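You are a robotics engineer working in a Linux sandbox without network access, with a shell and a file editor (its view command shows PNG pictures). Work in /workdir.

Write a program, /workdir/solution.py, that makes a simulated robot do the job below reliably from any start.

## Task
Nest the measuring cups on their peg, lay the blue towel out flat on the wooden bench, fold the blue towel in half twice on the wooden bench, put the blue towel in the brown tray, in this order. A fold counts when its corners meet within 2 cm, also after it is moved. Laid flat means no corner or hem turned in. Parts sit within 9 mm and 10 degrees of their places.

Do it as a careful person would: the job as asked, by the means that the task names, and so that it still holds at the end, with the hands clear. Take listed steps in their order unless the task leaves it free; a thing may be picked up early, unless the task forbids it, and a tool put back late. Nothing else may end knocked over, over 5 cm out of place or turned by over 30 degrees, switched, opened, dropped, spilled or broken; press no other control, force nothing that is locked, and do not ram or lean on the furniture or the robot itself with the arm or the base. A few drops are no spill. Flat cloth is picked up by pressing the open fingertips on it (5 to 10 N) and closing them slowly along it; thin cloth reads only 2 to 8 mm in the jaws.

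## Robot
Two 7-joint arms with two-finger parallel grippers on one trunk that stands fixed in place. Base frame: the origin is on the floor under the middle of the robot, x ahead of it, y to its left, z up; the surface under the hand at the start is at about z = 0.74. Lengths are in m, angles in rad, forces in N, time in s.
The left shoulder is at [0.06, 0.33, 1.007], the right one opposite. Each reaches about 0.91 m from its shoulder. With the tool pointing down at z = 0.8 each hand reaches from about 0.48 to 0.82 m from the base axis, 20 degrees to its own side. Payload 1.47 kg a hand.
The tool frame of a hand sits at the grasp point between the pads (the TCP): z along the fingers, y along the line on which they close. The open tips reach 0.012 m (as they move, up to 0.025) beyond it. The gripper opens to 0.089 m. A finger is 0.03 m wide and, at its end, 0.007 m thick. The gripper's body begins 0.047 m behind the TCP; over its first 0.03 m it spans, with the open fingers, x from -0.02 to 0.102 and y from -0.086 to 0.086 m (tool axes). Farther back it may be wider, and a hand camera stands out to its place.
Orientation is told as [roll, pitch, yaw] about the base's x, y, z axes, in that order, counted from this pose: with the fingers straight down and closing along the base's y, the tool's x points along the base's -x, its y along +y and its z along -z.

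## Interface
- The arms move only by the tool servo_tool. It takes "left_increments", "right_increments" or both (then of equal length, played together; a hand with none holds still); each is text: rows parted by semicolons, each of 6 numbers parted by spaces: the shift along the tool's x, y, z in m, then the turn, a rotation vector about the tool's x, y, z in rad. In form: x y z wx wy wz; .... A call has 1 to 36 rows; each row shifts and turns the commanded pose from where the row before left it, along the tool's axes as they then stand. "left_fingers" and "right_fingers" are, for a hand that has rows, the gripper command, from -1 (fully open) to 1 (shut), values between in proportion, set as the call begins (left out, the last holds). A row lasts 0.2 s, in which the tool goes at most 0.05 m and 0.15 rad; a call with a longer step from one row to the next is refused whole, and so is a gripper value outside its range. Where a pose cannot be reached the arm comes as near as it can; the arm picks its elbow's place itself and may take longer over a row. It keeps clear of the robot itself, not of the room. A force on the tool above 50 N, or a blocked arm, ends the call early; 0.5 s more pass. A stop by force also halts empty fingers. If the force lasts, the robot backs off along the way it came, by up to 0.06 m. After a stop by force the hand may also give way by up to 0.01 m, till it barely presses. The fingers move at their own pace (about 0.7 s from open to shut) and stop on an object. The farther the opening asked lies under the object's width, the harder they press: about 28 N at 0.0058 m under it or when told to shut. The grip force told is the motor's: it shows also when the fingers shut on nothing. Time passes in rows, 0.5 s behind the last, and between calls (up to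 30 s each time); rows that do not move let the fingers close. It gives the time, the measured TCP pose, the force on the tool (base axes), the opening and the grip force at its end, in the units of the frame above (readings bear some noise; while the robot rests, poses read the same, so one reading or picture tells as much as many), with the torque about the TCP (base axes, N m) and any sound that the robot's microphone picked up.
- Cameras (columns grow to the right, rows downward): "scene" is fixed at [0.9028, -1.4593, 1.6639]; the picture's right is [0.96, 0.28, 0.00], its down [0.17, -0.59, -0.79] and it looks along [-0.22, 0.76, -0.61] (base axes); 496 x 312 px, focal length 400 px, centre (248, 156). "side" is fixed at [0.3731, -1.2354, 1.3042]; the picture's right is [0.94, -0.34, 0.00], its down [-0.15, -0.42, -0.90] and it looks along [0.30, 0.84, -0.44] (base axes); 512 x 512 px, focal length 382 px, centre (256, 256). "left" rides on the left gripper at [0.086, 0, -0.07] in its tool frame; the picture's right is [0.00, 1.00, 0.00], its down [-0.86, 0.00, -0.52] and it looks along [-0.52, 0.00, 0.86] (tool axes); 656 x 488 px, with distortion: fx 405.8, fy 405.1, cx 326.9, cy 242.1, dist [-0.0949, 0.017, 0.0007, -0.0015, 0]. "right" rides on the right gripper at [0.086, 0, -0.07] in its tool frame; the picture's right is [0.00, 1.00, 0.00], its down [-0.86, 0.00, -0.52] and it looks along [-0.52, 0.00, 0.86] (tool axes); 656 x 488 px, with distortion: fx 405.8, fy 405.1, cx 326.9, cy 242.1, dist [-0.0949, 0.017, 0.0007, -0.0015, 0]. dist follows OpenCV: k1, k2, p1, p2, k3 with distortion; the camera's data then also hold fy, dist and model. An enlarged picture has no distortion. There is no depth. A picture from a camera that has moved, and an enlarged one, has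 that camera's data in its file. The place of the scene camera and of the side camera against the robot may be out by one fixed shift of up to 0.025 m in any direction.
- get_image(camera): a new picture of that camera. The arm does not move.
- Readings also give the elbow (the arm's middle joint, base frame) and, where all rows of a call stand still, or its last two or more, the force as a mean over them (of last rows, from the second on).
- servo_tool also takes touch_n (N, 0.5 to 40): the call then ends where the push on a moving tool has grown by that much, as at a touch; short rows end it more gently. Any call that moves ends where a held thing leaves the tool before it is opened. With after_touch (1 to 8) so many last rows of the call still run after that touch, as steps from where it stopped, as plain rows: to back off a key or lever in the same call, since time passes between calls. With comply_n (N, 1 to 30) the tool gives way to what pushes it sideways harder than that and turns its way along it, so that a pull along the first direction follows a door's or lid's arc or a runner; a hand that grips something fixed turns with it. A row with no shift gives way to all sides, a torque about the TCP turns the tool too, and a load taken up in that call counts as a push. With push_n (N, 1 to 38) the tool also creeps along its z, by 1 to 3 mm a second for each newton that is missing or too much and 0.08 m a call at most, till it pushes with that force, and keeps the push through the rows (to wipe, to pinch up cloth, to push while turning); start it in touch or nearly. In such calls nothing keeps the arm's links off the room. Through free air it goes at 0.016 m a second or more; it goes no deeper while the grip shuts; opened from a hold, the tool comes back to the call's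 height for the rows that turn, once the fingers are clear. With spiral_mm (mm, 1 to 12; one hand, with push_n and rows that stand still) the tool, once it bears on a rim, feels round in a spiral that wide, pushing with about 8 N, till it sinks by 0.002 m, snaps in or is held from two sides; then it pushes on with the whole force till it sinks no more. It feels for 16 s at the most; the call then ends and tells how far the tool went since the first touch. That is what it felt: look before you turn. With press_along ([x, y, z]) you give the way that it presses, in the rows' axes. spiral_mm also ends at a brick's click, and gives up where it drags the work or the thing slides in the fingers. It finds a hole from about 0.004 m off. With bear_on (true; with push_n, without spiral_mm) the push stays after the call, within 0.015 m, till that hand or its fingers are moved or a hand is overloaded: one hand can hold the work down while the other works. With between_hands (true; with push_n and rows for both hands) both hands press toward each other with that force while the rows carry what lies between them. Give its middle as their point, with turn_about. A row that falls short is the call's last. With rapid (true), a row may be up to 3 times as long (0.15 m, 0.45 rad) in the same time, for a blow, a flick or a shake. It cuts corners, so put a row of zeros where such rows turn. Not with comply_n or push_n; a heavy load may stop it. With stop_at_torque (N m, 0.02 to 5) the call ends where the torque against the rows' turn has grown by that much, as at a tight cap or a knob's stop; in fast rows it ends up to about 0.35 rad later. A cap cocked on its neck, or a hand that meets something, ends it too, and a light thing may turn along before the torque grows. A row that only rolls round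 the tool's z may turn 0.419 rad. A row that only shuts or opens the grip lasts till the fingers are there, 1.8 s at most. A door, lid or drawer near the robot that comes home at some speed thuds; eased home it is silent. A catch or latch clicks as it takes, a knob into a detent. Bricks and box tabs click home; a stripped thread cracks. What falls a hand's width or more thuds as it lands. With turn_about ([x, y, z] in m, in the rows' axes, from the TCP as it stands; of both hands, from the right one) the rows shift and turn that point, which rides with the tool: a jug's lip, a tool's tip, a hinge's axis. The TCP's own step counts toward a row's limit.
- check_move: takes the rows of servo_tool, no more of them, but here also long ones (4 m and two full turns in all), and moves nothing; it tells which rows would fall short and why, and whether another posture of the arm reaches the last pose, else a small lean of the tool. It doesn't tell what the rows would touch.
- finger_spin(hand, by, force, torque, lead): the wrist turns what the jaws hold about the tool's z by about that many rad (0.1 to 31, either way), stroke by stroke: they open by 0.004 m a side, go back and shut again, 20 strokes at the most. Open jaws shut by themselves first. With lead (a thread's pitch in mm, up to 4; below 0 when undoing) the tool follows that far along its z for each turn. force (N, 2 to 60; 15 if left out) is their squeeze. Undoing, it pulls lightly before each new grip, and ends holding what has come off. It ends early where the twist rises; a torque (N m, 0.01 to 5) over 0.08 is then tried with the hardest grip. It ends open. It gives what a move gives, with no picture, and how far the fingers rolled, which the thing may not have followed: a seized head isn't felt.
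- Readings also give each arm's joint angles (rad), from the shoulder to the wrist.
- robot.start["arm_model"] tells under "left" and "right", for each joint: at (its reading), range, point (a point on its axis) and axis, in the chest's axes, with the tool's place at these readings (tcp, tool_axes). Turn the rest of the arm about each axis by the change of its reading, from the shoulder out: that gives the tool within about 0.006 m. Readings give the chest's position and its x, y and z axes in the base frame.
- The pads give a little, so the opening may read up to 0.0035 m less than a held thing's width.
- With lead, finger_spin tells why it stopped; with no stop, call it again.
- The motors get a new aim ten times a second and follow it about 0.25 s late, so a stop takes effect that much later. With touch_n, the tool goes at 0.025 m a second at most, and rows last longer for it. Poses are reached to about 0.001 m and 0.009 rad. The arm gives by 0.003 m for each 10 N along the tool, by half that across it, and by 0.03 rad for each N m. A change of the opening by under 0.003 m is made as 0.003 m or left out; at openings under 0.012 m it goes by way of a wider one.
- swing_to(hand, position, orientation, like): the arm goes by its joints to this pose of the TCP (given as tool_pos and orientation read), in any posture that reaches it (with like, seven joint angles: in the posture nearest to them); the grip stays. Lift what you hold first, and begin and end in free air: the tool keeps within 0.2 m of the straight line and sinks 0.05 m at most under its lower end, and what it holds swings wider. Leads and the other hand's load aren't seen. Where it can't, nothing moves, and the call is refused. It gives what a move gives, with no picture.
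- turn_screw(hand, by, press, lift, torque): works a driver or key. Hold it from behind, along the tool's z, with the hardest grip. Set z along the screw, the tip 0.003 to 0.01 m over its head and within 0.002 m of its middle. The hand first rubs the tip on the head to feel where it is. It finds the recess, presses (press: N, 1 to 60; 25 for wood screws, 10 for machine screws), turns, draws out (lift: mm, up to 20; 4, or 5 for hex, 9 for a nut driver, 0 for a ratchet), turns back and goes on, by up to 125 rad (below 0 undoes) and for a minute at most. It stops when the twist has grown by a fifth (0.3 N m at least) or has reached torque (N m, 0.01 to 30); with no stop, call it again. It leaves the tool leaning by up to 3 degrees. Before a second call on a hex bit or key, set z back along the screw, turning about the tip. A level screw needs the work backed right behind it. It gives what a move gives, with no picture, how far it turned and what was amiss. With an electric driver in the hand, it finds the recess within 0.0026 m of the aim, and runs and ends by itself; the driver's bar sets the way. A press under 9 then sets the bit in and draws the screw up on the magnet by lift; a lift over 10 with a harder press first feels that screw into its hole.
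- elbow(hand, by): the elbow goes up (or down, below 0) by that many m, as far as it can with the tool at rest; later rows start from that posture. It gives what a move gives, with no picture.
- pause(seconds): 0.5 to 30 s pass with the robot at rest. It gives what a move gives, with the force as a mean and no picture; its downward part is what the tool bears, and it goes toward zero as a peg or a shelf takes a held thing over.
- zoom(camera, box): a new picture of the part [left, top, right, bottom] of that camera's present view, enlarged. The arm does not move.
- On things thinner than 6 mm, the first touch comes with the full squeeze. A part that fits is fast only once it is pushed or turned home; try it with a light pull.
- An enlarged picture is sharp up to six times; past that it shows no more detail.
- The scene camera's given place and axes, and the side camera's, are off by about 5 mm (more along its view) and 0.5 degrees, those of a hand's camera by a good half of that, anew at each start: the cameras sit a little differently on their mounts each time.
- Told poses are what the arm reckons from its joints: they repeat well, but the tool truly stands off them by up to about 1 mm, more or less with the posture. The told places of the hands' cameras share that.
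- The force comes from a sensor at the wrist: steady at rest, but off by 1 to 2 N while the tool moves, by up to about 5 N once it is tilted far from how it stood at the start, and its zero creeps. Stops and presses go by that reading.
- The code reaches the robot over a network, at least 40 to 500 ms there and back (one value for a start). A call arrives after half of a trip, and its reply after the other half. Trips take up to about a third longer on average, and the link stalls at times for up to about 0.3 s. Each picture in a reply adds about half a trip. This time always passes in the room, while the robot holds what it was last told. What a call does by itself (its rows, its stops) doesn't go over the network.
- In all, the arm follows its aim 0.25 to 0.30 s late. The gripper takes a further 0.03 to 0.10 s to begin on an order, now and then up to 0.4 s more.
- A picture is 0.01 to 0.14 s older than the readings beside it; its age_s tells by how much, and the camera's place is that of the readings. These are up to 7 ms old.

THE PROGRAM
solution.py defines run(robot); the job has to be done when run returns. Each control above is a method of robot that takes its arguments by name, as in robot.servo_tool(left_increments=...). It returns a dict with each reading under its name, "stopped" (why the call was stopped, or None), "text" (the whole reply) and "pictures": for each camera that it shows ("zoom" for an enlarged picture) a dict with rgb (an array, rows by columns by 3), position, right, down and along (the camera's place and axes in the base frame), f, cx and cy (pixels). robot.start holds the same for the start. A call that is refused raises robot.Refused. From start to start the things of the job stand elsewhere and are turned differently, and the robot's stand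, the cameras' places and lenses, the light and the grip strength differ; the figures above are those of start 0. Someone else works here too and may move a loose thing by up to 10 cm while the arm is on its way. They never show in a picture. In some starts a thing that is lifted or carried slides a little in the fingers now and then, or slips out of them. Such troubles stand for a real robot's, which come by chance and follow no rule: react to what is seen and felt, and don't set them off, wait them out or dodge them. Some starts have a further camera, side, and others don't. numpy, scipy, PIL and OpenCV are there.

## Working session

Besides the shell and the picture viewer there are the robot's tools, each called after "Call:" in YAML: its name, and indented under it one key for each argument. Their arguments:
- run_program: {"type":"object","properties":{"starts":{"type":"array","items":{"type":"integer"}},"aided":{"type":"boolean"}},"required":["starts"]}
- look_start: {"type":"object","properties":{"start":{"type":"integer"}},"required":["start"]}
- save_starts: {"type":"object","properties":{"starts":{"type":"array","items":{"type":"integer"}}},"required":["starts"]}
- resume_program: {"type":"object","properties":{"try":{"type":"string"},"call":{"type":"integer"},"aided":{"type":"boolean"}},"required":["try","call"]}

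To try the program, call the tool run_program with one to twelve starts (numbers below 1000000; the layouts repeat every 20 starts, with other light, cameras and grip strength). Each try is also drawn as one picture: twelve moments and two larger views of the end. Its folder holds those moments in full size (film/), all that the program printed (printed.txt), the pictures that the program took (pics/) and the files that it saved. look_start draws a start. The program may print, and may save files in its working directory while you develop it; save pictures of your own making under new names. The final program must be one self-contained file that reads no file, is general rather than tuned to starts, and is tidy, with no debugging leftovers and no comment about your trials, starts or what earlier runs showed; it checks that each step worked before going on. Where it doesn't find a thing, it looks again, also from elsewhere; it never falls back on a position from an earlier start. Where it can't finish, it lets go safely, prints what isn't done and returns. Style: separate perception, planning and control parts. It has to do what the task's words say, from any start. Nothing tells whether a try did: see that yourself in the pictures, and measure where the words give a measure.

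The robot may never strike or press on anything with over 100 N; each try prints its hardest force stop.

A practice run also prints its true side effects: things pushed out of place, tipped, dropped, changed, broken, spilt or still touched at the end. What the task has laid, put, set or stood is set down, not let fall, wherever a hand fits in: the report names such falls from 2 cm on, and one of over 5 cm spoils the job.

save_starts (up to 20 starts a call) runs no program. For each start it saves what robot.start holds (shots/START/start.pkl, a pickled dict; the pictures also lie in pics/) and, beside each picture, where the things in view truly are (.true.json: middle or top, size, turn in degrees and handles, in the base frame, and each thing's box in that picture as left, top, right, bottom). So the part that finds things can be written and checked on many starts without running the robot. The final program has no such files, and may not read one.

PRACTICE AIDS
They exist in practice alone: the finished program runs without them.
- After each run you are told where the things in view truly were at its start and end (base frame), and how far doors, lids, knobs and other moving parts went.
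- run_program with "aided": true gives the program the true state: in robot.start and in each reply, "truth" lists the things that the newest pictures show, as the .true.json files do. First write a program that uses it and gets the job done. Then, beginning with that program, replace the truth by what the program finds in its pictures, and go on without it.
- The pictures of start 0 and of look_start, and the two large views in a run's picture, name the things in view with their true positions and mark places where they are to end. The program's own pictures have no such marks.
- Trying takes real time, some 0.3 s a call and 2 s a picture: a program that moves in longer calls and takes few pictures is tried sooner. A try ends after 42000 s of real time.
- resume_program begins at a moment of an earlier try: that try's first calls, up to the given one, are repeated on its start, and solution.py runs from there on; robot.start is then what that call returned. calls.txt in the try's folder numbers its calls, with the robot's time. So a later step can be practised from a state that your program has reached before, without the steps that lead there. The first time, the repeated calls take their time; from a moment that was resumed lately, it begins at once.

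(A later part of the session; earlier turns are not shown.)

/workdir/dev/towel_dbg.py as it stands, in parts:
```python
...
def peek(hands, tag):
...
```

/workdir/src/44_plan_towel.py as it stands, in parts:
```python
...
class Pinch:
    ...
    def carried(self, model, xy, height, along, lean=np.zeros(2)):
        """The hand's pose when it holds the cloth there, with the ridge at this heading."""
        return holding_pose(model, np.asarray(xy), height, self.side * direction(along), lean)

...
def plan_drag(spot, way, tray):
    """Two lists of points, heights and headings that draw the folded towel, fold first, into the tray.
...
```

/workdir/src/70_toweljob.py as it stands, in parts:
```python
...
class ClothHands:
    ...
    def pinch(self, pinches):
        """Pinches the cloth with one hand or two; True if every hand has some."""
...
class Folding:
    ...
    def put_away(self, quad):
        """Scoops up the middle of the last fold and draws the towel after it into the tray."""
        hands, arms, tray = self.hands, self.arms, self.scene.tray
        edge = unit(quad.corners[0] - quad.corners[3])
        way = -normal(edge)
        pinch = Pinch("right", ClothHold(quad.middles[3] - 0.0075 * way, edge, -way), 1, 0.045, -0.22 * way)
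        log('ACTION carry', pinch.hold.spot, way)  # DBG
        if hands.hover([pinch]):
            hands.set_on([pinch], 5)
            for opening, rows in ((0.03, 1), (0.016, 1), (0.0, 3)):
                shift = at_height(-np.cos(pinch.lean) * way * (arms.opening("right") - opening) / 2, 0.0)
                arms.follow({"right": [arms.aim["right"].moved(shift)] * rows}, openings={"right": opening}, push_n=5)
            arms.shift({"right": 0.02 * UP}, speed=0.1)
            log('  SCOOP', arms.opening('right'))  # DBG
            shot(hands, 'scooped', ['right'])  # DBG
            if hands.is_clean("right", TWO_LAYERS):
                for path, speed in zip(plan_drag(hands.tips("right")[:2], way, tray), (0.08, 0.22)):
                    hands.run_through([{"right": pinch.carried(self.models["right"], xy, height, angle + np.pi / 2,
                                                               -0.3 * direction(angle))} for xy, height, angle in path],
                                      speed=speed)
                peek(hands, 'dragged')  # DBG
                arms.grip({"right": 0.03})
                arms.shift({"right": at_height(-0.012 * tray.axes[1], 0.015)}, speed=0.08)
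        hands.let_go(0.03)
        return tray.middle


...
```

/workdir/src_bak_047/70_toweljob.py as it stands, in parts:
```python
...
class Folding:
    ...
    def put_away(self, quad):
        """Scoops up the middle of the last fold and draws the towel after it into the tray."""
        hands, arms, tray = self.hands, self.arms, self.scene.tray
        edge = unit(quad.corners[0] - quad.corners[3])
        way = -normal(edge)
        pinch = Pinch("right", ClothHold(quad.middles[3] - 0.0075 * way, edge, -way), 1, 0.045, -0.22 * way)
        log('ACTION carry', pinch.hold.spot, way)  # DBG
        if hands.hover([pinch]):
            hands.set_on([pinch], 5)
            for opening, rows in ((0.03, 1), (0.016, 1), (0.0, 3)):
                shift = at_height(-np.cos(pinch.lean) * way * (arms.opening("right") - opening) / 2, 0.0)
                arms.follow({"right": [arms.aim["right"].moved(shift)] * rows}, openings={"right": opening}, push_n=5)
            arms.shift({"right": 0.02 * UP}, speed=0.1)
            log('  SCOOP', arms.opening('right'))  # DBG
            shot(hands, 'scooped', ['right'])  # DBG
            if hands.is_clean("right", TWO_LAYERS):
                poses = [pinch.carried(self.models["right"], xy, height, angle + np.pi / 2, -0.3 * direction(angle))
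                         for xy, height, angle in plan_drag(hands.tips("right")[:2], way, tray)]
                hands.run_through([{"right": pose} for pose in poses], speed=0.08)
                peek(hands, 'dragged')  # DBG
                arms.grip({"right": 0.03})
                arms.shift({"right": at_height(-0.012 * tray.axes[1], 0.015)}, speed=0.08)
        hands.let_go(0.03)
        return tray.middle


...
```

```bash
cd /workdir; for d in runs/053_start*; do echo == $d; grep -E "^(ATTEMPT|RESULT|ERR tray|ERR fold2|ACTION FORCED|CAPPED|CUPS)" $d/log.txt | cut -c1-170; done; python3 tmp/carry2.py 053
```

```text
== runs/053_start112
CUPS True
ATTEMPT 0 lane -0.094 width 0.534 [ 0.481 -0.054] 0.0
RESULT 1 -> 2 t=374 white short [3, 6] tray 0.00
ERR fold2 pairs [1. 7. 1.] [12.  1.  0.] max4 15 flat4 15 top 0.759 [[-3, 4, 1], [-4, -4, 0], [-2, -1, 0], [10, 1, 0]]
RESULT 2 -> 3 t=449 white short [6] tray 0.00
ERR tray pairs [ 12. -69.   7.] [-3. -3. -2.] max4 71 flat4 71 top 0.783 [[10, -51, 16], [-2, 18, 9], [-2, 19, 8], [-5, 16, 6]]
RESULT 3 -> 0 t=488 white short [25] tray 1.00
ATTEMPT 1 lane -0.094 width 0.534 [ 0.481 -0.054] 0.0
RESULT 1 -> 2 t=908 white short [7, 6] tray 0.00
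ERR fold2 pairs [-4.  1.  1.] [13.  6. -1.] max4 20 flat4 19 top 0.765 [[-6, 6, 8], [-2, 5, 7], [-2, -8, 1], [11, -2, 0]]
RESULT 2 -> 3 t=975 white short [17] tray 0.00
ERR tray pairs [-3.  2.  1.] [13.  6. -1.] max4 20 flat4 18 top 0.764 [[-6, 7, 8], [-3, 5, 7], [-3, -9, 1], [10, -3, 0]]
RESULT 3 -> 0 t=1004 white short [3] tray 0.00
ATTEMPT 2 lane -0.097 width 0.539 [ 0.481 -0.057] 0.0
RESULT 1 -> 2 t=1392 blue short [9, 11] tray 0.00
ERR fold2 pairs [-14.  -6.  -1.] [ -7. -12.  -5.] max4 19 flat4 19 top 0.772 [[-4, -3, 0], [10, 3, 1], [1, 5, 6], [-6, -7, 1]]
RESULT 2 -> 3 t=1472 blue short [10] tray 0.00
ERR tray pairs [-3.  3.  1.] [-9.  6. -7.] max4 13 flat4 11 top 0.783 [[-3, 1, 7], [0, -2, 6], [5, -3, 14], [-4, 3, 7]]
RESULT 3 -> 4 t=1512 blue short [11] tray 0.99
== runs/053_start113
CUPS True
ATTEMPT 0 lane -0.101 width 0.447 [ 0.466 -0.081] 0.0
RESULT 1 -> 2 t=464 blue short [6, 11] tray 0.00
ERR fold2 pairs [-6. -5.  1.] [ 4. -3. -2.] max4 10 flat4 9 top 0.756 [[-1, -3, 1], [5, 3, 0], [-4, 2, 5], [0, -2, 3]]
RESULT 2 -> 3 t=532 blue short [8] tray 0.00
ERR tray pairs [-6. -5.  1.] [-6.  2. -4.] max4 9 flat4 8 top 0.765 [[-4, -2, 1], [3, 3, 0], [4, -2, 7], [-3, 0, 3]]
RESULT 3 -> 3 t=560 blue short [16] tray 0.00
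ERR tray pairs [-4. -1.  1.] [13. 23. -2.] max4 32 flat4 31 top 0.772 [[3, 6, 7], [7, 7, 6], [-12, -18, 10], [1, 5, 8]]
RESULT 3 -> 0 t=597 blue short [27] tray 0.89
ATTEMPT 1 lane -0.103 width 0.452 [ 0.466 -0.083] 0.0
RESULT 1 -> 2 t=1464 white short [6, 6] tray 0.00
ERR fold2 pairs [-6.  7.  1.] [  1. -16.  -1.] max4 19 flat4 19 top 0.759 [[-1, 7, 4], [5, 0, 3], [-3, 4, 2], [-2, -12, 1]]
RESULT 2 -> 3 t=1545 white short [6] tray 0.00
ERR tray pairs [  8. -59.   9.] [-12.  -1.  -6.] max4 72 flat4 72 top 0.784 [[11, -49, 19], [3, 10, 10], [-1, 20, 18], [-13, 19, 12]]
RESULT 3 -> 0 t=1581 white short [27] tray 1.00
ATTEMPT 2 lane -0.105 width 0.455 [ 0.466 -0.085] 0.0
CAPPED
== runs/053_start114
CUPS True
ATTEMPT 0 lane 0.030 width 0.433 [0.478 0.04 ] 0.0
RESULT 1 -> 2 t=534 blue short [10, 11] tray 0.00
ERR fold2 pairs [-20.   3.   0.] [ 1. 38. -4.] max4 44 flat4 44 top 0.759 [[-6, -9, 0], [14, -12, 0], [-4, -9, 6], [-3, 29, 2]]
RESULT 2 -> 3 t=609 blue short [11] tray 0.00
ERR tray pairs [-2.  9.  0.] [-2. 72. -6.] max4 75 flat4 75 top 0.783 [[-12, 20, 6], [-10, 11, 6], [12, -51, 15], [10, 21, 9]]
RESULT 3 -> 0 t=644 blue short [30] tray 0.88
ATTEMPT 1 lane 0.029 width 0.434 [0.478 0.039] 0.0
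RESULT 1 -> 2 t=941 blue short [8, 11] tray 0.00
ERR fold2 pairs [-16.   3.   0.] [-3. -3.  0.] max4 18 flat4 16 top 0.76 [[-10, -1, 0], [6, -4, 0], [4, 4, 10], [1, 1, 10]]
RESULT 2 -> 3 t=1015 blue short [17] tray 0.00
ERR tray pairs [2. 3. 2.] [-29.  46.  -2.] max4 64 flat4 62 top 0.789 [[-8, 16, 9], [-10, 13, 7], [24, -37, 25], [-5, 9, 23]]
RESULT 3 -> 0 t=1052 blue short [27] tray 0.99
ATTEMPT 2 lane 0.026 width 0.440 [0.478 0.041] 0.0
RESULT 1 -> 2 t=1431 blue short [12, 11] tray 0.00
ERR fold2 pairs [-4.  0.  2.] [-2. 27.  1.] max4 33 flat4 33 top 0.766 [[-8, -8, 2], [-4, -8, 0], [8, -5, 3], [6, 22, 4]]
RESULT 2 -> 0 t=1494 blue short [21] tray 0.00
ATTEMPT 3 lane 0.026 width 0.440 [0.478 0.041] 0.0
CAPPED
== runs/053_start115
CUPS True
ATTEMPT 0 lane -0.017 width 0.450 [0.481 0.003] 0.0
RESULT 1 -> 2 t=349 white short [4, 9] tray 0.00
ERR fold2 pairs [ 6. -1.  2.] [ 6. -8. -3.] max4 10 flat4 10 top 0.757 [[2, -2, 6], [-4, -1, 4], [-2, 5, 3], [4, -3, 0]]
RESULT 2 -> 3 t=410 white short [7] tray 0.00
ERR tray pairs [ 22. -29.  -2.] [-3. -3. -2.] max4 36 flat4 36 top 0.771 [[14, -22, 8], [-8, 8, 10], [-2, 9, 9], [-5, 6, 7]]
RESULT 3 -> 0 t=445 white short [30] tray 0.82
ATTEMPT 1 lane -0.019 width 0.453 [0.481 0.001] 0.0
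RESULT 1 -> 2 t=817 white short [4, 8] tray 0.00
ERR fold2 pairs [  6. -14.   1.] [ 8. 17.  0.] max4 36 flat4 36 top 0.768 [[8, -17, 2], [2, -3, 1], [-9, 1, 0], [-1, 18, 0]]
RESULT 2 -> 3 t=878 white short [10] tray 0.00
ERR tray pairs [-5. -1.  1.] [ 6. 17. -1.] max4 27 flat4 26 top 0.767 [[-6, -8, 9], [-1, -7, 8], [1, -2, 7], [7, 15, 6]]
RESULT 3 -> 0 t=911 white short [20] tray 0.82
ATTEMPT 2 lane -0.021 width 0.458 [0.481 0.004] 0.0
RESULT 1 -> 2 t=1444 white short [9, 5] tray 0.00
ERR fold2 pairs [-3. -7.  3.] [10. -3. -3.] max4 16 flat4 14 top 0.763 [[-5, -5, 8], [-2, 2, 5], [-2, 3, 3], [8, 0, 0]]
RESULT 2 -> 3 t=1511 white short [6] tray 0.00
ERR tray pairs [ 2. -4.  1.] [10. -3. -4.] max4 12 flat4 10 top 0.759 [[-1, -3, 8], [-3, 1, 7], [-3, 2, 4], [7, -1, 0]]
RESULT 3 -> 3 t=1540 white short [3] tray 0.00
ERR tray pairs [ 3. -2.  2.] [10. -2. -4.] max4 12 flat4 10 top 0.758 [[0, -2, 9], [-3, 1, 7], [-3, 2, 4], [7, -1, 0]]
RESULT 3 -> 3 t=1567 white short [2] tray 0.00
ERR tray pairs [ 1. -8. -7.] [-3. -9. -4.] max4 69 flat4 69 top 0.768 [[9, -33, 14], [8, -25, 21], [-6, 34, 12], [-9, 25, 8]]
RESULT 3 -> 0 t=1602 white short [22] tray 1.00
ATTEMPT 3 lane -0.024 width 0.462 [0.481 0.001] 0.0
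CAPPED
== runs/053_start116
CUPS True
ATTEMPT 0 lane -0.082 width 0.435 [ 0.481 -0.072] 0.0
RESULT 1 -> 2 t=635 blue short [11, 11] tray 0.00
ERR fold2 pairs [-11.   0.   0.] [-4. -7. -5.] max4 11 flat4 11 top 0.758 [[-4, 1, 0], [7, 1, 0], [1, 3, 7], [-3, -4, 2]]
RESULT 2 -> 3 t=707 blue short [11] tray 0.00
ERR tray pairs [1. 2. 2.] [ 7. 68. -4.] max4 70 flat4 70 top 0.784 [[1, 19, 8], [0, 17, 6], [-5, -51, 13], [2, 17, 9]]
RESULT 3 -> 0 t=744 blue short [30] tray 0.98
ATTEMPT 1 lane -0.082 width 0.435 [ 0.481 -0.072] 0.0
RESULT 1 -> 2 t=978 white short [4, 8] tray 0.00
ERR fold2 pairs [-15. -20.   2.] [ 2. 11. -1.] max4 37 flat4 37 top 0.768 [[-9, 1, 6], [6, 21, 4], [1, -16, 4], [3, -5, 3]]
RESULT 2 -> 0 t=1042 white short [21] tray 0.00
ATTEMPT 2 lane -0.082 width 0.435 [ 0.481 -0.072] 0.0
RESULT 1 -> 2 t=1312 blue short [11, 9] tray 0.00
ERR fold2 pairs [-20.  -7.  -1.] [ -7.  -5. -16.] max4 21 flat4 21 top 0.758 [[-9, -4, 0], [11, 3, 1], [2, 3, 17], [-5, -2, 1]]
RESULT 2 -> 3 t=1390 blue short [12] tray 0.00
ERR tray pairs [ 1. 11.  0.] [ 13. 105.  -6.] max4 107 flat4 107 top 0.788 [[4, 29, 6], [3, 18, 6], [-10, -77, 14], [3, 28, 8]]
RESULT 3 -> 0 t=1425 blue short [27] tray 0.96
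ATTEMPT 3 lane -0.086 width 0.442 [ 0.481 -0.071] 0.0
CAPPED
== runs/053_start117
CUPS True
ATTEMPT 0 lane -0.060 width 0.450 [ 0.481 -0.04 ] 0.0
RESULT 1 -> 2 t=432 white short [7, 8] tray 0.00
ERR fold2 pairs [ -3. -15.   0.] [ 7. -5. -2.] max4 27 flat4 27 top 0.768 [[-8, -15, 6], [-5, 0, 6], [3, 10, 3], [10, 5, 1]]
RESULT 2 -> 0 t=507 white short [26] tray 0.00
ATTEMPT 1 lane -0.060 width 0.450 [ 0.481 -0.04 ] 0.0
RESULT 1 -> 2 t=868 white short [9, 6] tray 0.00
ERR fold2 pairs [  1. -11.   1.] [14.  1.  1.] max4 19 flat4 19 top 0.768 [[-3, -9, 5], [-4, 2, 4], [-4, 4, 1], [10, 5, 2]]
RESULT 2 -> 3 t=947 white short [17] tray 0.00
ERR tray pairs [-34. -86.  32.] [ 0. -5. -2.] max4 100 flat4 93 top 0.788 [[-25, -64, 47], [9, 22, 15], [7, 23, 10], [7, 18, 8]]
RESULT 3 -> 0 t=990 white short [25] tray 0.92
ATTEMPT 2 lane -0.061 width 0.450 [ 0.481 -0.041] 0.0
RESULT 1 -> 2 t=1577 white short [4, 5] tray 0.00
ERR fold2 pairs [ 3. -8.  4.] [ 47. -29.   0.] max4 55 flat4 55 top 0.77 [[4, -10, 4], [1, -2, 0], [-27, 20, 0], [20, -9, 0]]
RESULT 2 -> 0 t=1660 white short [25] tray 0.00
ATTEMPT 3 lane -0.061 width 0.450 [ 0.481 -0.041] 0.0
CAPPED
== runs/053_start118
CUPS True
ATTEMPT 0 lane -0.067 width 0.417 [ 0.481 -0.062] 0.0
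RESULT 1 -> 2 t=513 white short [7, 6] tray 0.00
ERR fold2 pairs [3. 9. 0.] [  4. -12.   0.] max4 19 flat4 19 top 0.755 [[1, 9, 2], [-2, 0, 2], [-2, 2, 0], [2, -10, 0]]
RESULT 2 -> 3 t=595 white short [6] tray 0.00
ERR tray pairs [ 14. -38.  -9.] [-7. -2. -1.] max4 102 flat4 102 top 0.771 [[17, -58, 14], [3, -20, 23], [-7, 41, 7], [-14, 39, 6]]
RESULT 3 -> 0 t=629 white short [23] tray 1.00
ATTEMPT 1 lane -0.067 width 0.417 [ 0.481 -0.062] 0.0
RESULT 1 -> 2 t=947 white short [9, 7] tray 0.00
ERR fold2 pairs [3. 3. 3.] [ 3. -7. -1.] max4 10 flat4 9 top 0.756 [[-1, 3, 4], [-4, 0, 1], [1, 2, 1], [4, -5, 0]]
RESULT 2 -> 3 t=1018 white short [7] tray 0.00
ERR tray pairs [ 12. -37.  -6.] [-4.  0. -2.] max4 102 flat4 102 top 0.768 [[17, -58, 17], [5, -21, 23], [-10, 39, 8], [-14, 39, 6]]
RESULT 3 -> 0 t=1052 white short [29] tray 1.00
ATTEMPT 2 lane -0.070 width 0.422 [ 0.481 -0.065] 0.0
CAPPED
== runs/053_start119
CUPS True
ATTEMPT 0 lane -0.067 width 0.445 [ 0.532 -0.052] 0.0
RESULT 1 -> 2 t=394 white short [4, 7] tray 0.00
ERR fold2 pairs [7. 9. 5.] [10. -5.  0.] max4 12 flat4 12 top 0.755 [[2, 5, 6], [-5, -4, 1], [-3, 2, 0], [7, -3, 0]]
RESULT 2 -> 3 t=458 white short [9] tray 0.00
ERR tray pairs [-15. -69.   9.] [-8. -3. -1.] max4 72 flat4 71 top 0.783 [[-11, -51, 18], [4, 18, 9], [7, 18, 7], [-1, 15, 6]]
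RESULT 3 -> 0 t=498 white short [29] tray 0.92
ATTEMPT 1 lane -0.067 width 0.446 [ 0.532 -0.047] 0.0
RESULT 1 -> 2 t=988 blue short [11, 7] tray 0.00
ERR fold2 pairs [ -2.  14. -11.] [ 1.  1. -2.] max4 275 flat4 275 top 0.793 [[-2, 141, 2], [0, 127, 13], [0, -134, 6], [1, -133, 4]]
RESULT 2 -> 0 t=1058 blue short [26] tray 0.00
ATTEMPT 2 lane -0.067 width 0.446 [ 0.532 -0.047] 0.0
RESULT 1 -> 2 t=1199 blue short [12, 8] tray 0.00
ERR fold2 pairs [ -4.   9. -11.] [ 1.  2. -2.] max4 280 flat4 280 top 0.79 [[-2, 142, 2], [2, 133, 13], [0, -138, 8], [1, -136, 6]]
RESULT 2 -> 0 t=1265 blue short [22] tray 0.00
ATTEMPT 3 lane -0.067 width 0.446 [ 0.532 -0.047] 0.0
RESULT 1 -> 2 t=1406 blue short [10, 6] tray 0.00
ERR fold2 pairs [ -3.  12. -11.] [ 0.  1. -2.] max4 272 flat4 272 top 0.79 [[-1, 139, 2], [2, 127, 13], [-1, -133, 7], [-1, -132, 5]]
RESULT 2 -> 0 t=1488 blue short [25] tray 0.00
ATTEMPT 4 lane -0.067 width 0.446 [ 0.532 -0.047] 0.0
CAPPED
== runs/053_start120
CUPS True
ATTEMPT 0 lane -0.153 width 0.522 [ 0.532 -0.113] 0.0
RESULT 1 -> 2 t=456 white short [8, 6] tray 0.00
ERR fold2 pairs [2. 4. 1.] [ 9. -6. -1.] max4 12 flat4 11 top 0.756 [[0, 4, 4], [-2, 0, 3], [-3, 1, 1], [6, -5, 0]]
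RESULT 2 -> 3 t=530 white short [5] tray 0.00
ERR tray pairs [10.  4.  2.] [ 9. -6. -2.] max4 11 flat4 11 top 0.761 [[5, 4, 5], [-5, 0, 3], [-5, 1, 2], [4, -5, 0]]
RESULT 3 -> 3 t=564 white short [4] tray 0.00
ERR tray pairs [ 15. -24.   1.] [ 0. -4. -2.] max4 28 flat4 28 top 0.771 [[10, -17, 10], [-5, 7, 9], [-2, 8, 8], [-2, 4, 6]]
RESULT 3 -> 0 t=607 white short [28] tray 1.00
ATTEMPT 1 lane -0.154 width 0.523 [ 0.532 -0.114] 0.0
RESULT 1 -> 2 t=924 white short [3, 5] tray 0.00
ERR fold2 pairs [7. 4. 1.] [10.  1. -1.] max4 11 flat4 11 top 0.755 [[2, 4, 4], [-5, 0, 3], [-4, -2, 1], [6, -1, 0]]
RESULT 2 -> 3 t=1001 white short [9] tray 0.00
ERR tray pairs [  28. -103.    6.] [ 0. -1. -2.] max4 107 flat4 107 top 0.779 [[19, -77, 15], [-8, 26, 9], [-6, 26, 8], [-6, 25, 6]]
RESULT 3 -> 0 t=1043 white short [27] tray 0.99
ATTEMPT 2 lane -0.157 width 0.529 [ 0.532 -0.117] 0.0
RESULT 1 -> 2 t=1392 blue short [8, 10] tray 0.00
ERR fold2 pairs [-22.   6.   0.] [ 3. -2. -1.] max4 31 flat4 30 top 0.759 [[-19, -5, 0], [3, -11, 0], [6, 9, 4], [9, 7, 3]]
RESULT 2 -> 0 t=1461 blue short [27] tray 0.00
ATTEMPT 3 lane -0.157 width 0.529 [ 0.532 -0.117] 0.0
CAPPED
== runs/053_start121
CUPS True
ATTEMPT 0 lane -0.049 width 0.452 [ 0.529 -0.029] 0.0
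RESULT 1 -> 2 t=363 white short [7, 7] tray 0.00
ERR fold2 pairs [7. 8. 1.] [20.  4.  1.] max4 20 flat4 20 top 0.761 [[1, 4, 3], [-6, -4, 2], [-7, -3, 0], [13, 2, 1]]
RESULT 2 -> 3 t=429 white short [10] tray 0.00
ERR tray pairs [ 19. -60.  -3.] [  5. -14.   1.] max4 63 flat4 63 top 0.771 [[13, -41, 6], [-6, 19, 9], [-5, 18, 8], [0, 4, 9]]
RESULT 3 -> 0 t=469 white short [17] tray 0.82
ATTEMPT 1 lane -0.049 width 0.452 [ 0.529 -0.029] 0.0
RESULT 1 -> 2 t=1215 blue short [9, 11] tray 0.00
ERR fold2 pairs [-20.   6.   6.] [-3.  1. -2.] max4 26 flat4 25 top 0.761 [[-16, 7, 6], [4, 1, 0], [7, -4, 2], [4, -3, 0]]
RESULT 2 -> 0 t=1277 blue short [26] tray 0.00
ATTEMPT 2 lane -0.049 width 0.452 [ 0.529 -0.029] 0.0
CAPPED
== runs/053_start122
CUPS True
ATTEMPT 0 lane -0.089 width 0.414 [ 0.481 -0.089] 0.0
RESULT 1 -> 2 t=947 white short [9, 6] tray 0.00
ERR fold2 pairs [-10.  -4.   5.] [20.  5. -7.] max4 24 flat4 23 top 0.762 [[-3, 2, 6], [7, 6, 1], [-12, -7, 7], [8, -2, 0]]
RESULT 2 -> 3 t=1016 white short [11] tray 0.00
ERR tray pairs [ -5. -98.   8.] [  6. -10.  -7.] max4 114 flat4 114 top 0.784 [[2, -79, 14], [7, 19, 6], [-7, 35, 13], [-1, 25, 6]]
RESULT 3 -> 0 t=1051 white short [29] tray 0.90
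ATTEMPT 1 lane -0.089 width 0.415 [ 0.481 -0.089] 0.0
RESULT 1 -> 2 t=1421 blue short [13, 10] tray 0.00
ERR fold2 pairs [-9.  1.  0.] [ 1.  1. -1.] max4 10 flat4 10 top 0.757 [[-2, 1, 0], [7, -1, 0], [-3, -1, 3], [-2, 1, 2]]
RESULT 2 -> 3 t=1487 blue short [11] tray 0.00
ERR tray pairs [-2.  3.  1.] [-1. 34. -8.] max4 100 flat4 96 top 0.774 [[2, 40, 7], [4, 37, 6], [-2, -56, 33], [-3, -22, 25]]
RESULT 3 -> 0 t=1521 blue short [25] tray 1.00
ATTEMPT 2 lane -0.093 width 0.422 [ 0.481 -0.088] 0.0
CAPPED
== runs/053_start123
CUPS True
ATTEMPT 0 lane -0.162 width 0.407 [ 0.529 -0.162] 0.0
RESULT 1 -> 2 t=535 white short [9, 8] tray 0.00
ERR fold2 pairs [  0. -14.   2.] [20.  0.  0.] max4 26 flat4 26 top 0.77 [[-5, -12, 4], [-5, 2, 2], [-6, 6, 0], [15, 6, 0]]
RESULT 2 -> 0 t=643 white short [20] tray 0.00
ATTEMPT 1 lane -0.162 width 0.407 [ 0.529 -0.162] 0.0
RESULT 1 -> 2 t=1115 blue short [11, 10] tray 0.00
ERR fold2 pairs [-22.  -4.   3.] [-20. -14.   6.] max4 69 flat4 69 top 0.76 [[9, 10, 3], [31, 14, 0], [-9, -6, 0], [-29, -20, 6]]
RESULT 2 -> 0 t=1198 blue short [30] tray 0.00
ATTEMPT 2 lane -0.162 width 0.407 [ 0.529 -0.162] 0.0
CAPPED
053_start113 A0 t= 597 side -1 sc 4.5 theta  -0.4  end [-151.   91.] top moved [15. 15.] bottom moved [-7. -2.] max4  9 -> 32  trayang 0.11 dx -1
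053_start121 A0 t= 469 side +1 sc 5.0 theta   1.2  end [-143.   93.] top moved [47. 23.] bottom moved [-6.  2.] max4 20 -> 63  trayang -0.23 dx 4
053_start122 A0 t=1051 side +1 sc 4.3 theta   2.3  end [-137.  101.] top moved [106.   7.] bottom moved [-9. -0.] max4 24 -> 114  trayang -0.07 dx 17
053_start117 A1 t= 990 side +1 sc 4.4 theta   2.4  end [-142.  103.] top moved [90.  5.] bottom moved [-9. -3.] max4 19 -> 100  trayang -0.29 dx 22
053_start116 A0 t= 744 side +1 sc 4.8 theta   3.3  end [-139.  105.] top moved [65.  2.] bottom moved [-9. -5.] max4 11 -> 70  trayang -0.19 dx 9
053_start116 A2 t=1425 side +1 sc 4.5 theta   3.5  end [-142.  101.] top moved [98.  0.] bottom moved [-7. -6.] max4 21 -> 107  trayang -0.19 dx 9
053_start114 A0 t= 644 side -1 sc 4.3 theta   3.7  end [-136.   89.] top moved [71. -0.] bottom moved [-12. -11.] max4 44 -> 75  trayang 0.44 dx 21
053_start115 A0 t= 445 side +1 sc 4.8 theta   3.9  end [-139.  107.] top moved [27. 17.] bottom moved [-5.  4.] max4 10 -> 36  trayang 0.19 dx -6
053_start112 A0 t= 488 side +1 sc 5.5 theta   4.0  end [-139.  113.] top moved [71. -3.] bottom moved [-11.  -7.] max4 15 -> 71  trayang 0.13 dx 14
053_start120 A1 t=1043 side +1 sc 4.8 theta   4.3  end [-137.  104.] top moved [100.   2.] bottom moved [-9.  0.] max4 11 -> 107  trayang 0.18 dx 16
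053_start119 A0 t= 498 side +1 sc 4.6 theta   4.5  end [-141.  104.] top moved [65. -1.] bottom moved [-6. -4.] max4 12 -> 72  trayang -0.31 dx 10
053_start112 A2 t=1512 side +1 sc 4.3 theta   4.8  end [-138.  104.] top moved [ 1. -3.] bottom moved [-10.  -6.] max4 19 -> 13  trayang 0.13 dx 15
053_start113 A1 t=1581 side +1 sc 4.5 theta   5.0  end [-131.  112.] top moved [67. -2.] bottom moved [-4.  1.] max4 19 -> 72  trayang 0.11 dx 3
053_start120 A0 t= 607 side +1 sc 4.8 theta   6.1  end [-139.  107.] top moved [17.  4.] bottom moved [-6.  5.] max4 11 -> 28  trayang 0.18 dx 14
053_start114 A1 t=1052 side +1 sc 4.3 theta   7.0  end [-131.  110.] top moved [50.  2.] bottom moved [-13.  -0.] max4 18 -> 64  trayang 0.44 dx 25
053_start118 A1 t=1052 side +1 sc 4.4 theta  11.0  end [-107.  109.] top moved [69.  2.] bottom moved [-37.   1.] max4 10 -> 102  trayang 0.22 dx 30
053_start122 A1 t=1521 side -1 sc 4.9 theta  11.1  end [-106.  109.] top moved [66. -4.] bottom moved [-37.  -4.] max4 10 -> 100  trayang -0.07 dx 17
053_start115 A2 t=1602 side +1 sc 3.9 theta  11.7  end [-111.  109.] top moved [35.  3.] bottom moved [-32.  -6.] max4 12 -> 69  trayang 0.19 dx 8
053_start118 A0 t= 629 side +1 sc 4.4 theta  13.5  end [-104.  109.] top moved [68. -4.] bottom moved [-35.   5.] max4 19 -> 102  trayang 0.22 dx 32
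053_start115 A1 t= 911 side -1 sc 4.8 theta  14.6  end [-113.  118.] top moved [ -8. -10.] bottom moved [-22.   8.] max4 36 -> 27  trayang 0.19 dx -6
```

```bash
cd /workdir; mkdir -p src_bak_053; cp src/* src_bak_053/; cp src_bak_047/44_plan_towel.py src/; python3 - <<'E'
p='src/70_toweljob.py'; s=open(p).read(); o=open('src_bak_047/70_toweljob.py').read()
old=o[o.index('                poses = [pinch.carried(self.models["right"], xy, height, angle + np.pi / 2'):o.index("                peek(hands, 'dragged')")]
new=s[s.index('                for path, speed in zip(plan_drag('):s.index("                peek(hands, 'dragged')")]
open(p,'w').write(s.replace(new,old))
E
diff -r src src_bak_047; cat tmp/inner.py; python3 tmp/inner.py 046 053
```

```text
diff -r src/70_toweljob.py src_bak_047/70_toweljob.py
366c366
<     ATTEMPTS = 8
---
>     ATTEMPTS, GOES = 6, 40
374d373
<         self.goes = 80  # how many goes at laying the towel flat are left
380c379
<             self.attempt(0.001 * min(attempt, 3))
---
>             self.attempt(0.001 * attempt)
426c425
<         while self.goes:
---
>         for _ in range(self.GOES):
432d430
<             self.goes -= 1
Only in src_bak_047: solution_047.txt
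import sys,glob,re,numpy as np,ast
for d in sorted(sum((glob.glob(f'runs/{r}_start*') for r in sys.argv[1:]),[])):
    L=[l for l in open(d+'/log.txt') if not l.startswith('#')]
    cur=None;f1=None;att=0
    for l in L:
        if l.startswith('ATTEMPT'): att=int(l.split()[1])
        if l.startswith('  CURLS'): cur=re.findall(r'q(\d) #(\d) side (\d+) top (\d+) true (\[[^\]]*\])',l)
        if l.startswith('LOOK') and '[[' in l: last=np.array(ast.literal_eval(l[l.rindex('[['):].strip()))
        if l.startswith('RESULT 1'): f1=last; hem=l.split()[5]
        if l.startswith('RESULT 2') and cur:
            outer=[0,3] if hem=='white' else [1,2]; inner=[k for k in range(4) if k not in outer]; mate={0:1,1:0,2:3,3:2}
            K=last; med=np.median(K,0); top=max(outer,key=lambda k:K[k,2]); bot=[k for k in outer if k!=top][0]
            m4=1000*max(np.linalg.norm(a-b) for a in K for b in K)
            if m4>150: continue
            dev=lambda k:1000*np.linalg.norm((K[k]-med)[:2])
            C={int(c[1]):c for c in cur}
            print('%s A%d ->%s max4 %3.0f | top %2.0f bot %2.0f | '%(d[5:].replace('_start','s'),att,l.split()[3],m4,dev(top),dev(bot))+' | '.join('inner curl %2s true %-13s f1 %2.0f f2 %2.0f z %2.0f'%(C[k][2],C[k][4],1000*np.linalg.norm(f1[k]-f1[mate[k]]),dev(k),1000*(K[k,2]-0.741)) for k in (mate[top],mate[bot]) if k in C), '<<<' if max(dev(k) for k in inner)>13 else '')
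046s89 A0 ->3 max4  11 | top  1 bot  7 | inner curl  0 true [-2, -2, 0]   f1  3 f2  3 z  5 | inner curl  5 true [-3, 3, 0]    f1  4 f2  1 z  2 
046s90 A0 ->3 max4  14 | top  1 bot  9 | inner curl  8 true [3, 5, 4]     f1  2 f2  4 z  8 | inner curl  0 true [0, -1, 0]    f1  4 f2  2 z  2 
046s91 A0 ->3 max4  15 | top  1 bot 13 | inner curl  6 true [0, 3, 0]     f1  3 f2  1 z  4 | inner curl  0 true [-5, 0, 0]    f1  2 f2  3 z  0 
046s92 A0 ->3 max4  19 | top  4 bot 12 | inner curl  6 true [3, 4, 0]     f1  6 f2  9 z  1 | inner curl  2 true [2, -2, 0]    f1  7 f2  1 z  0 
046s93 A0 ->3 max4  11 | top  4 bot  5 | inner curl  6 true [0, 3, 4]     f1  5 f2  2 z  6 | inner curl  0 true [-1, -1, 2]   f1  5 f2  6 z  3 
046s94 A0 ->3 max4  11 | top  2 bot  7 | inner curl 11 true [8, 3, 10]    f1  4 f2  6 z  2 | inner curl  5 true [2, 4, 0]     f1  5 f2  4 z  1 
046s95 A0 ->3 max4  13 | top  3 bot 12 | inner curl  6 true [2, 2, 8]     f1  4 f2  2 z  1 | inner curl  9 true [2, 3, 0]     f1  6 f2  1 z  0 
046s96 A0 ->0 max4  26 | top  5 bot  3 | inner curl  3 true [2, 1, 0]     f1  2 f2  4 z  3 | inner curl  2 true [0, 3, 1]     f1  3 f2 23 z  2 <<<
046s97 A0 ->3 max4  16 | top  8 bot 11 | inner curl 11 true [1, 4, 13]    f1  4 f2  2 z  3 | inner curl  6 true [0, 2, 7]     f1  6 f2  4 z  2 
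046s98 A0 ->3 max4  18 | top  3 bot 11 | inner curl  6 true [7, -4, 7]    f1  4 f2  6 z  2 | inner curl  4 true [1, 5, 0]     f1  6 f2  8 z  2 
046s99 A0 ->3 max4  13 | top  4 bot  8 | inner curl  6 true [3, 4, 6]     f1  3 f2  2 z  3 | inner curl  1 true [0, 2, 1]     f1  2 f2  2 z  1 
053s112 A0 ->3 max4  15 | top  4 bot 13 | inner curl 11 true [2, 9, 10]    f1  5 f2  4 z  0 | inner curl  0 true [-3, 0, 0]    f1  5 f2  1 z  0 
053s112 A1 ->3 max4  20 | top  6 bot 13 | inner curl  4 true [0, 5, 0]     f1  5 f2  4 z  7 | inner curl  0 true [-2, -1, 0]   f1  6 f2 10 z  1 
053s112 A2 ->3 max4  19 | top  6 bot 12 | inner curl 11 true [3, 7, 10]    f1  3 f2  8 z  1 | inner curl  1 true [1, 1, 0]     f1  6 f2  4 z  0 
053s113 A0 ->3 max4  10 | top  4 bot  6 | inner curl 10 true [6, 5, 8]     f1  4 f2  2 z  3 | inner curl  3 true [3, 0, 0]     f1  6 f2  3 z  1 
053s113 A1 ->3 max4  19 | top  5 bot 14 | inner curl 13 true [10, 3, 12]   f1  2 f2  7 z  3 | inner curl  7 true [3, 4, 7]     f1  5 f2  2 z  2 
053s114 A0 ->3 max4  44 | top  1 bot 18 | inner curl 15 true [8, 6, 17]    f1  2 f2 38 z  2 | inner curl  5 true [0, 4, 0]     f1  5 f2  3 z  0 <<<
053s114 A1 ->3 max4  18 | top  4 bot  5 | inner curl  5 true [3, 3, 0]     f1  3 f2  2 z 10 | inner curl  1 true [3, -2, 1]    f1  9 f2 13 z  0 
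053s114 A2 ->0 max4  33 | top  7 bot  5 | inner curl 10 true [6, 3, 13]    f1  2 f2 29 z  4 | inner curl  5 true [2, 4, 0]     f1  7 f2  9 z  2 <<<
053s115 A0 ->3 max4  10 | top  2 bot  4 | inner curl  6 true [5, 2, 8]     f1  4 f2  4 z  4 | inner curl  2 true [-1, 2, 2]    f1  5 f2  7 z  3 
053s115 A1 ->3 max4  36 | top 18 bot 19 | inner curl  7 true [1, 5, 0]     f1  2 f2  3 z  1 | inner curl  3 true [3, -2, 0]    f1 15 f2 10 z  0 
053s115 A2 ->3 max4  16 | top  7 bot 10 | inner curl  2 true [2, 1, 0]     f1  6 f2  1 z  5 | inner curl  3 true [2, 3, 0]     f1 11 f2  2 z  3 
053s116 A0 ->3 max4  11 | top  3 bot  8 | inner curl  9 true [1, 5, 7]     f1  9 f2  5 z  2 | inner curl  3 true [2, 1, 0]     f1  9 f2  3 z  0 
053s116 A1 ->0 max4  37 | top 11 bot  3 | inner curl  9 true [5, 3, 8]     f1  3 f2 23 z  4 | inner curl  4 true [3, 1, 0]     f1  7 f2 14 z  4 <<<
053s116 A2 ->3 max4  21 | top  4 bot 13 | inner curl  9 true [4, 3, 8]     f1 14 f2  4 z  1 | inner curl  4 true [2, 1, 1]     f1  8 f2  9 z  0 
053s117 A0 ->0 max4  27 | top 19 bot 11 | inner curl 12 true [5, 6, 6]     f1  5 f2  5 z  6 | inner curl  4 true [3, 1, 1]     f1  6 f2  9 z  3 
053s117 A1 ->3 max4  19 | top 12 bot 14 | inner curl 12 true [4, 7, 5]     f1  5 f2  1 z  4 | inner curl  1 true [0, 1, 0]     f1  7 f2  1 z  1 
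053s117 A2 ->0 max4  55 | top  5 bot 18 | inner curl  6 true [5, 2, 1]     f1  7 f2  4 z  0 | inner curl  4 true [3, -1, 0]    f1 20 f2 39 z  0 <<<
053s118 A0 ->3 max4  19 | top  8 bot 11 | inner curl 11 true [1, 9, 14]    f1  5 f2  2 z  2 | inner curl  1 true [-1, 3, 0]    f1  7 f2  2 z  0 
053s118 A1 ->3 max4  10 | top  2 bot  7 | inner curl  9 true [5, 4, 8]     f1  4 f2  4 z  1 | inner curl  2 true [0, 3, 0]     f1  5 f2  1 z  1 
053s119 A0 ->3 max4  12 | top  6 bot  8 | inner curl 13 true [7, 7, 10]    f1  2 f2  6 z  1 | inner curl  3 true [3, 2, 0]     f1  3 f2  4 z  0 
053s120 A0 ->3 max4  12 | top  4 bot  9 | inner curl  4 true [2, 4, 0]     f1  5 f2  1 z  3 | inner curl  0 true [0, -1, 0]    f1  6 f2  2 z  1 
053s120 A1 ->3 max4  11 | top  5 bot  7 | inner curl  3 true [1, 3, 0]     f1  4 f2  4 z  3 | inner curl  0 true [-1, 1, 1]    f1  6 f2  3 z  1 
053s120 A2 ->0 max4  31 | top  8 bot 12 | inner curl  3 true [0, 1, 1]     f1  4 f2  8 z  3 | inner curl  0 true [-2, 0, 0]    f1  7 f2 24 z  0 <<<
053s121 A0 ->3 max4  20 | top  6 bot 16 | inner curl  2 true [0, -1, 2]    f1  2 f2  5 z  2 | inner curl  0 true [-2, 1, 0]    f1  7 f2  5 z  0 
053s121 A1 ->0 max4  26 | top  4 bot  2 | inner curl 14 true [6, 11, 16]   f1  4 f2  2 z  0 | inner curl  4 true [-2, 1, 6]    f1  5 f2 22 z  6 <<<
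053s122 A0 ->3 max4  24 | top  5 bot  6 | inner curl 11 true [1, 5, 12]    f1  6 f2  8 z  1 | inner curl  1 true [-1, 0, 1]    f1  8 f2 16 z  7 <<<
053s122 A1 ->3 max4  10 | top  1 bot  9 | inner curl  7 true [0, 5, 6]     f1  5 f2  1 z  2 | inner curl  4 true [1, 2, 0]     f1  6 f2  1 z  0 
053s123 A0 ->0 max4  26 | top 16 bot 19 | inner curl  3 true [-3, 4, 3]    f1  5 f2  2 z  2 | inner curl  0 true [-2, -1, 0]   f1  7 f2  2 z  0 
053s123 A1 ->0 max4  69 | top 33 bot 12 | inner curl  4 true [-1, 3, 6]    f1 11 f2 12 z  3 | inner curl  2 true [-2, 3, 0]    f1  6 f2 36 z  6 <<<
```

```bash
cd /workdir; grep -vE "^#" runs/053_start114/log.txt | grep -A40 -m1 "CURLS" | cut -c1-260; echo; grep -vE "^#" runs/053_start119/log.txt | grep -B28 -m1 "max4 275" | cut -c1-260
```

```text
  CURLS [1, 6, 15, 5] call 247  | q1 #2 side 1 top 5 true [1, -1, 0] | q2 #1 side 6 top 5 true [4, 3, 0] | q0 #3 side 15 top 6 true [8, 6, 17] | q3 #0 side 5 top 4 true [0, 4, 0]
ACTION fold1
  PINCH {'left': 0.0027, 'right': 0.0032} [5.5, 3.8]
  SWING [8. 8. 8. 8.] front -11.0 back 14.0
  PEEK 1 hang [0.186 0.041 0.779] [[2, -166, 34], [-5, -160, 40], [-13, 172, 36], [16, 154, 43]]
  PEEK 2 laid [0.263 0.041 0.742] [[1, -170, 0], [2, -166, 2], [-2, 169, 1], [-2, 167, 0]]
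LOOK 10 call 273 t=534 held [] area 0.517 open 0.52  [[0.264, -0.129, 0.741], [0.265, -0.125, 0.743], [0.261, 0.21, 0.742], [0.261, 0.208, 0.741]]
  QUAD sides [0.23  0.344 0.23  0.336] gaps [2. 7. 5. 2.] len [230 228 230 230 230 230 232 228 230 232] wid [338 338 338 338 338 340 342 342 343 344]
ERR fold1 pairs [-1. -4. -2.] [ 0. -2. -1.] max4 339 flat4 339 top 0.748 [[1, -170, 0], [2, -166, 2], [-2, 169, 1], [-2, 167, 0]]
RESULT 1 -> 2 t=534 blue short [10, 11] tray 0.00
ACTION fold2
  TOP left 0.00 right 1.68 cue 1 type 1 skew 3.0 call 277
  M before y [-170, -166, 169, 167] x [-25, -24, -26, -26] z [0, 2, 1, 0] op 0.0456 0.0848
  CLOSED 0.0041
  CLASP 0.0081
  CLASP 0.0041
  SHOT 1 both [[0.284, -0.091, 0.741], [0.279, -0.075, 0.743], [0.283, 0.173, 0.742], [0.285, 0.174, 0.741]] 0.837
  SWING [-8. -8. -8. -8.] front -47.0 back -26.0
  PEEK 3 hang [ 0.15  -0.055  0.789] [[11, -9, 40], [16, -8, 59], [-16, -3, 51], [-10, 21, 42]]
  PEEK 4 laid [ 0.379 -0.08   0.742] [[-7, -8, 0], [14, -12, 0], [-3, -9, 4], [-5, 29, 2]]
LOOK 11 call 315 t=609 held [] area 0.259 open 0.25  [[0.371, -0.089, 0.741], [0.391, -0.092, 0.741], [0.373, -0.089, 0.747], [0.374, -0.051, 0.743]]
  QUAD sides [0.171 0.231 0.176 0.223] gaps [4. 5. 7. 5.] len [170 170 174 172 172 175 173 175 179 171] wid [225 225 227 225 225 225 229 231 231 230]
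ERR fold2 pairs [-20.   3.   0.] [ 1. 38. -4.] max4 44 flat4 44 top 0.759 [[-6, -9, 0], [14, -12, 0], [-4, -9, 6], [-3, 29, 2]]
RESULT 2 -> 3 t=609 blue short [11] tray 0.00
TRAY [ 0.424 -0.351] 0.439 None
ACTION carry [0.523 0.033] [0.996 0.087]
  SCOOP 0.0043
  SHOT 2 scooped [[0.363, -0.09, 0.741], [0.384, -0.094, 0.741], [0.365, -0.091, 0.744], [0.371, -0.056, 0.744]] 0.781
  PEEK 5 dragged [ 0.311 -0.337  0.75 ] [[-12, 20, 6], [-10, 10, 6], [12, -51, 15], [10, 20, 9]]
LOOK 12 call 335 t=644 held [] area 0.272 open 0.26  [[0.302, -0.324, 0.747], [0.304, -0.333, 0.747], [0.326, -0.395, 0.756], [0.324, -0.323, 0.75]]
  QUAD sides [0.235 0.184 0.232 0.171] gaps [6. 8. 9. 3.] len [228 230 236 236 237 233 233 232 232 231] wid [170 173 175 174 176 178 181 180 181 180]
ERR tray pairs [-2.  9.  0.] [-2. 72. -6.] max4 75 flat4 75 top 0.783 [[-12, 20, 6], [-10, 11, 6], [12, -51, 15], [10, 21, 9]]
RESULT 3 -> 0 t=644 blue short [30] tray 0.88
ATTEMPT 1 lane 0.029 width 0.434 [0.478 0.039] 0.0
LOOK 13 call 339 t=652 held [] area 0.268 open 0.26 [('0.87', 'blue gap13 true#2 err [  33. -102.] z0.756'), ('0.76', 'blue gap8 true#2 err [248. -19.] z0.756')] [[0.302, -0.324, 0.747], [0.304, -0.333, 0.747], [0.326, -0.395, 0.756], [0.324, -0.323, 0.75]]
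ACTION edge 1.37 best -0.12 ['(0.48 -0.28) #3@160', '(0.36 -0.45) #2@64'] faces [-1, -1] lean [np.float64(0.15), np.float64(0.0)] took 4.3
  PINCH {'left': 0.0024, 'right': 0.0027} [12.3, 11.5]
  SPAN 0.281 of 0.336 [-0.4 -2.3  0.4] [ 0.6  2.3 -0.4]
   TOWEL open 0.13 top 1.277 [[0.334, 0.163, 0.907], [0.343, -0.115, 1.085], [0.386, -0.046, 1.195], [0.406, 0.152, 1.108]] {}
LOOK 14 call 360 t=707 held [] area 0.599 open 0.58 [('0.95', 'blue gap9 true#1 err [ -5. -16.] z0.762'), ('0.73', 'white gap2 true#0 err [-3. -4.] z0.741'), ('0.75', 'blue gap13 true#1 err [147.  44.] z0.762')] [[0.365, 0.156, 0.741], [0.495, -0.199, 0.762], 
ACTION edge -0.01 best -0.16 ['(0.41 0.16) #0@46', '(0.48 -0.09) #2@59'] faces [1, 1] lean [np.float64(0.0), np.float64(0.0)] took 0.1

LOOK 20 call 452 t=894 held [] area 0.659 open 0.68 [('0.99', 'white gap3 true#0 err [2. 1.] z0.741'), ('0.99', 'white gap4 true#3 err [ 4. -3.] z0.741')] [[0.548, 0.129, 0.741], [0.246, 0.079, 0.58], [0.257, -0.23, 0.59], [0.568, -0.205, 0.741]]
ACTION smooth far [array([193.,  12.]), array([195.,  16.])]
LOOK 21 call 460 t=914 held [] area 1.022 open 1.0 [('1.00', 'white gap3 true#0 err [ 4. -0.] z0.741'), ('0.99', 'white gap3 true#3 err [ 4. -1.] z0.741'), ('0.97', 'blue gap2 true#2 err [ 3. -3.] z0.741'), ('0.94', 'blue gap11 true#1 err [-2. 15.] z0.753')] [
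  QUAD sides [0.46  0.34  0.46  0.334] gaps [ 4. 11.  4.  3.] len [459 460 459 459 459 461 459 459 459 460] wid [333 335 335 338 337 339 337 339 341 339]
  CORNERS [[2, 2, 0], [9, 10, 12], [0, 4, 0], [4, 2, 0]] near [1, 2] flat True
ACTION smooth near [array([-7., -2.]), array([-3.,  2.])]
LOOK 22 call 469 t=931 held [] area 1.025 open 1.0 [('0.99', 'white gap3 true#0 err [1. 2.] z0.741'), ('0.99', 'white gap4 true#3 err [ 5. -1.] z0.741'), ('0.96', 'blue gap3 true#2 err [ 3. -3.] z0.741'), ('0.93', 'blue gap6 true#1 err [2. 8.] z0.750')] [[0.73
  QUAD sides [0.459 0.336 0.46  0.339] gaps [4. 5. 5. 4.] len [458 460 460 459 460 462 459 460 460 459] wid [337 339 339 341 339 339 337 336 337 335]
  CORNERS [[1, 3, 0], [2, 5, 9], [-1, 4, 0], [4, 2, 0]] near [1, 2] flat True
  CURLS [8, 3, 4, 6] call 475  | q1 #1 side 8 top 5 true [2, 5, 9] | q2 #2 side 3 top 5 true [-1, 4, 0] | q0 #0 side 4 top 4 true [1, 3, 0] | q3 #3 side 6 top 4 true [4, 2, 0]
ACTION fold1
  PINCH {'left': 0.0028, 'right': 0.0028} [9.6, 9.2]
  SWING [-7. -7. -7. -7.] front -31.0 back 35.0
  PEEK 6 hang [ 0.21  -0.048  0.778] [[26, 168, 34], [-15, 158, 42], [-9, -167, 36], [-3, -159, 37]]
  PEEK 7 laid [ 0.318 -0.048  0.747] [[-1, 172, 1], [3, 162, 13], [-1, -168, 6], [-1, -165, 4]]
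LOOK 23 call 501 t=988 held [] area 0.521 open 0.5  [[0.317, 0.124, 0.742], [0.321, 0.114, 0.754], [0.317, -0.216, 0.747], [0.317, -0.213, 0.745]]
  QUAD sides [0.233 0.343 0.229 0.339] gaps [3. 4. 3. 2.] len [230 230 232 232 232 232 230 230 230 232] wid [340 340 340 340 340 340 342 342 342 344]
ERR fold1 pairs [ -4.  10. -12.] [ 0.  3. -2.] max4 340 flat4 340 top 0.754 [[-1, 172, 1], [3, 162, 13], [-1, -168, 6], [-1, -165, 4]]
RESULT 1 -> 2 t=988 blue short [11, 7] tray 0.00
ACTION fold2
  TOP left 3.06 right 0.00 cue -1 type -1 skew -6.5 call 504
  M before y [174, 164, -166, -163] x [-27, -23, -29, -29] z [1, 13, 6, 4] op 0.0847 0.0458
  CLOSED 0.0038
  CLASP 0.0066
  CLASP 0.0063
  CLASP 0.008
LOOK 24 call 534 t=1058 held [] area 0.373 open 0.37  [[0.337, 0.088, 0.743], [0.339, 0.074, 0.754], [0.339, -0.187, 0.747], [0.34, -0.186, 0.745]]
  QUAD sides [0.226 0.285 0.228 0.215] gaps [ 4. 19. 10.  2.] len [230 228 231 228 232 216 224 228 231 230] wid [218 228 234 242 248 255 262 266 272 278]
ERR fold2 pairs [ -2.  14. -11.] [ 1.  1. -2.] max4 275 flat4 275 top 0.793 [[-2, 141, 2], [0, 127, 13], [0, -134, 6], [1, -133, 4]]
```

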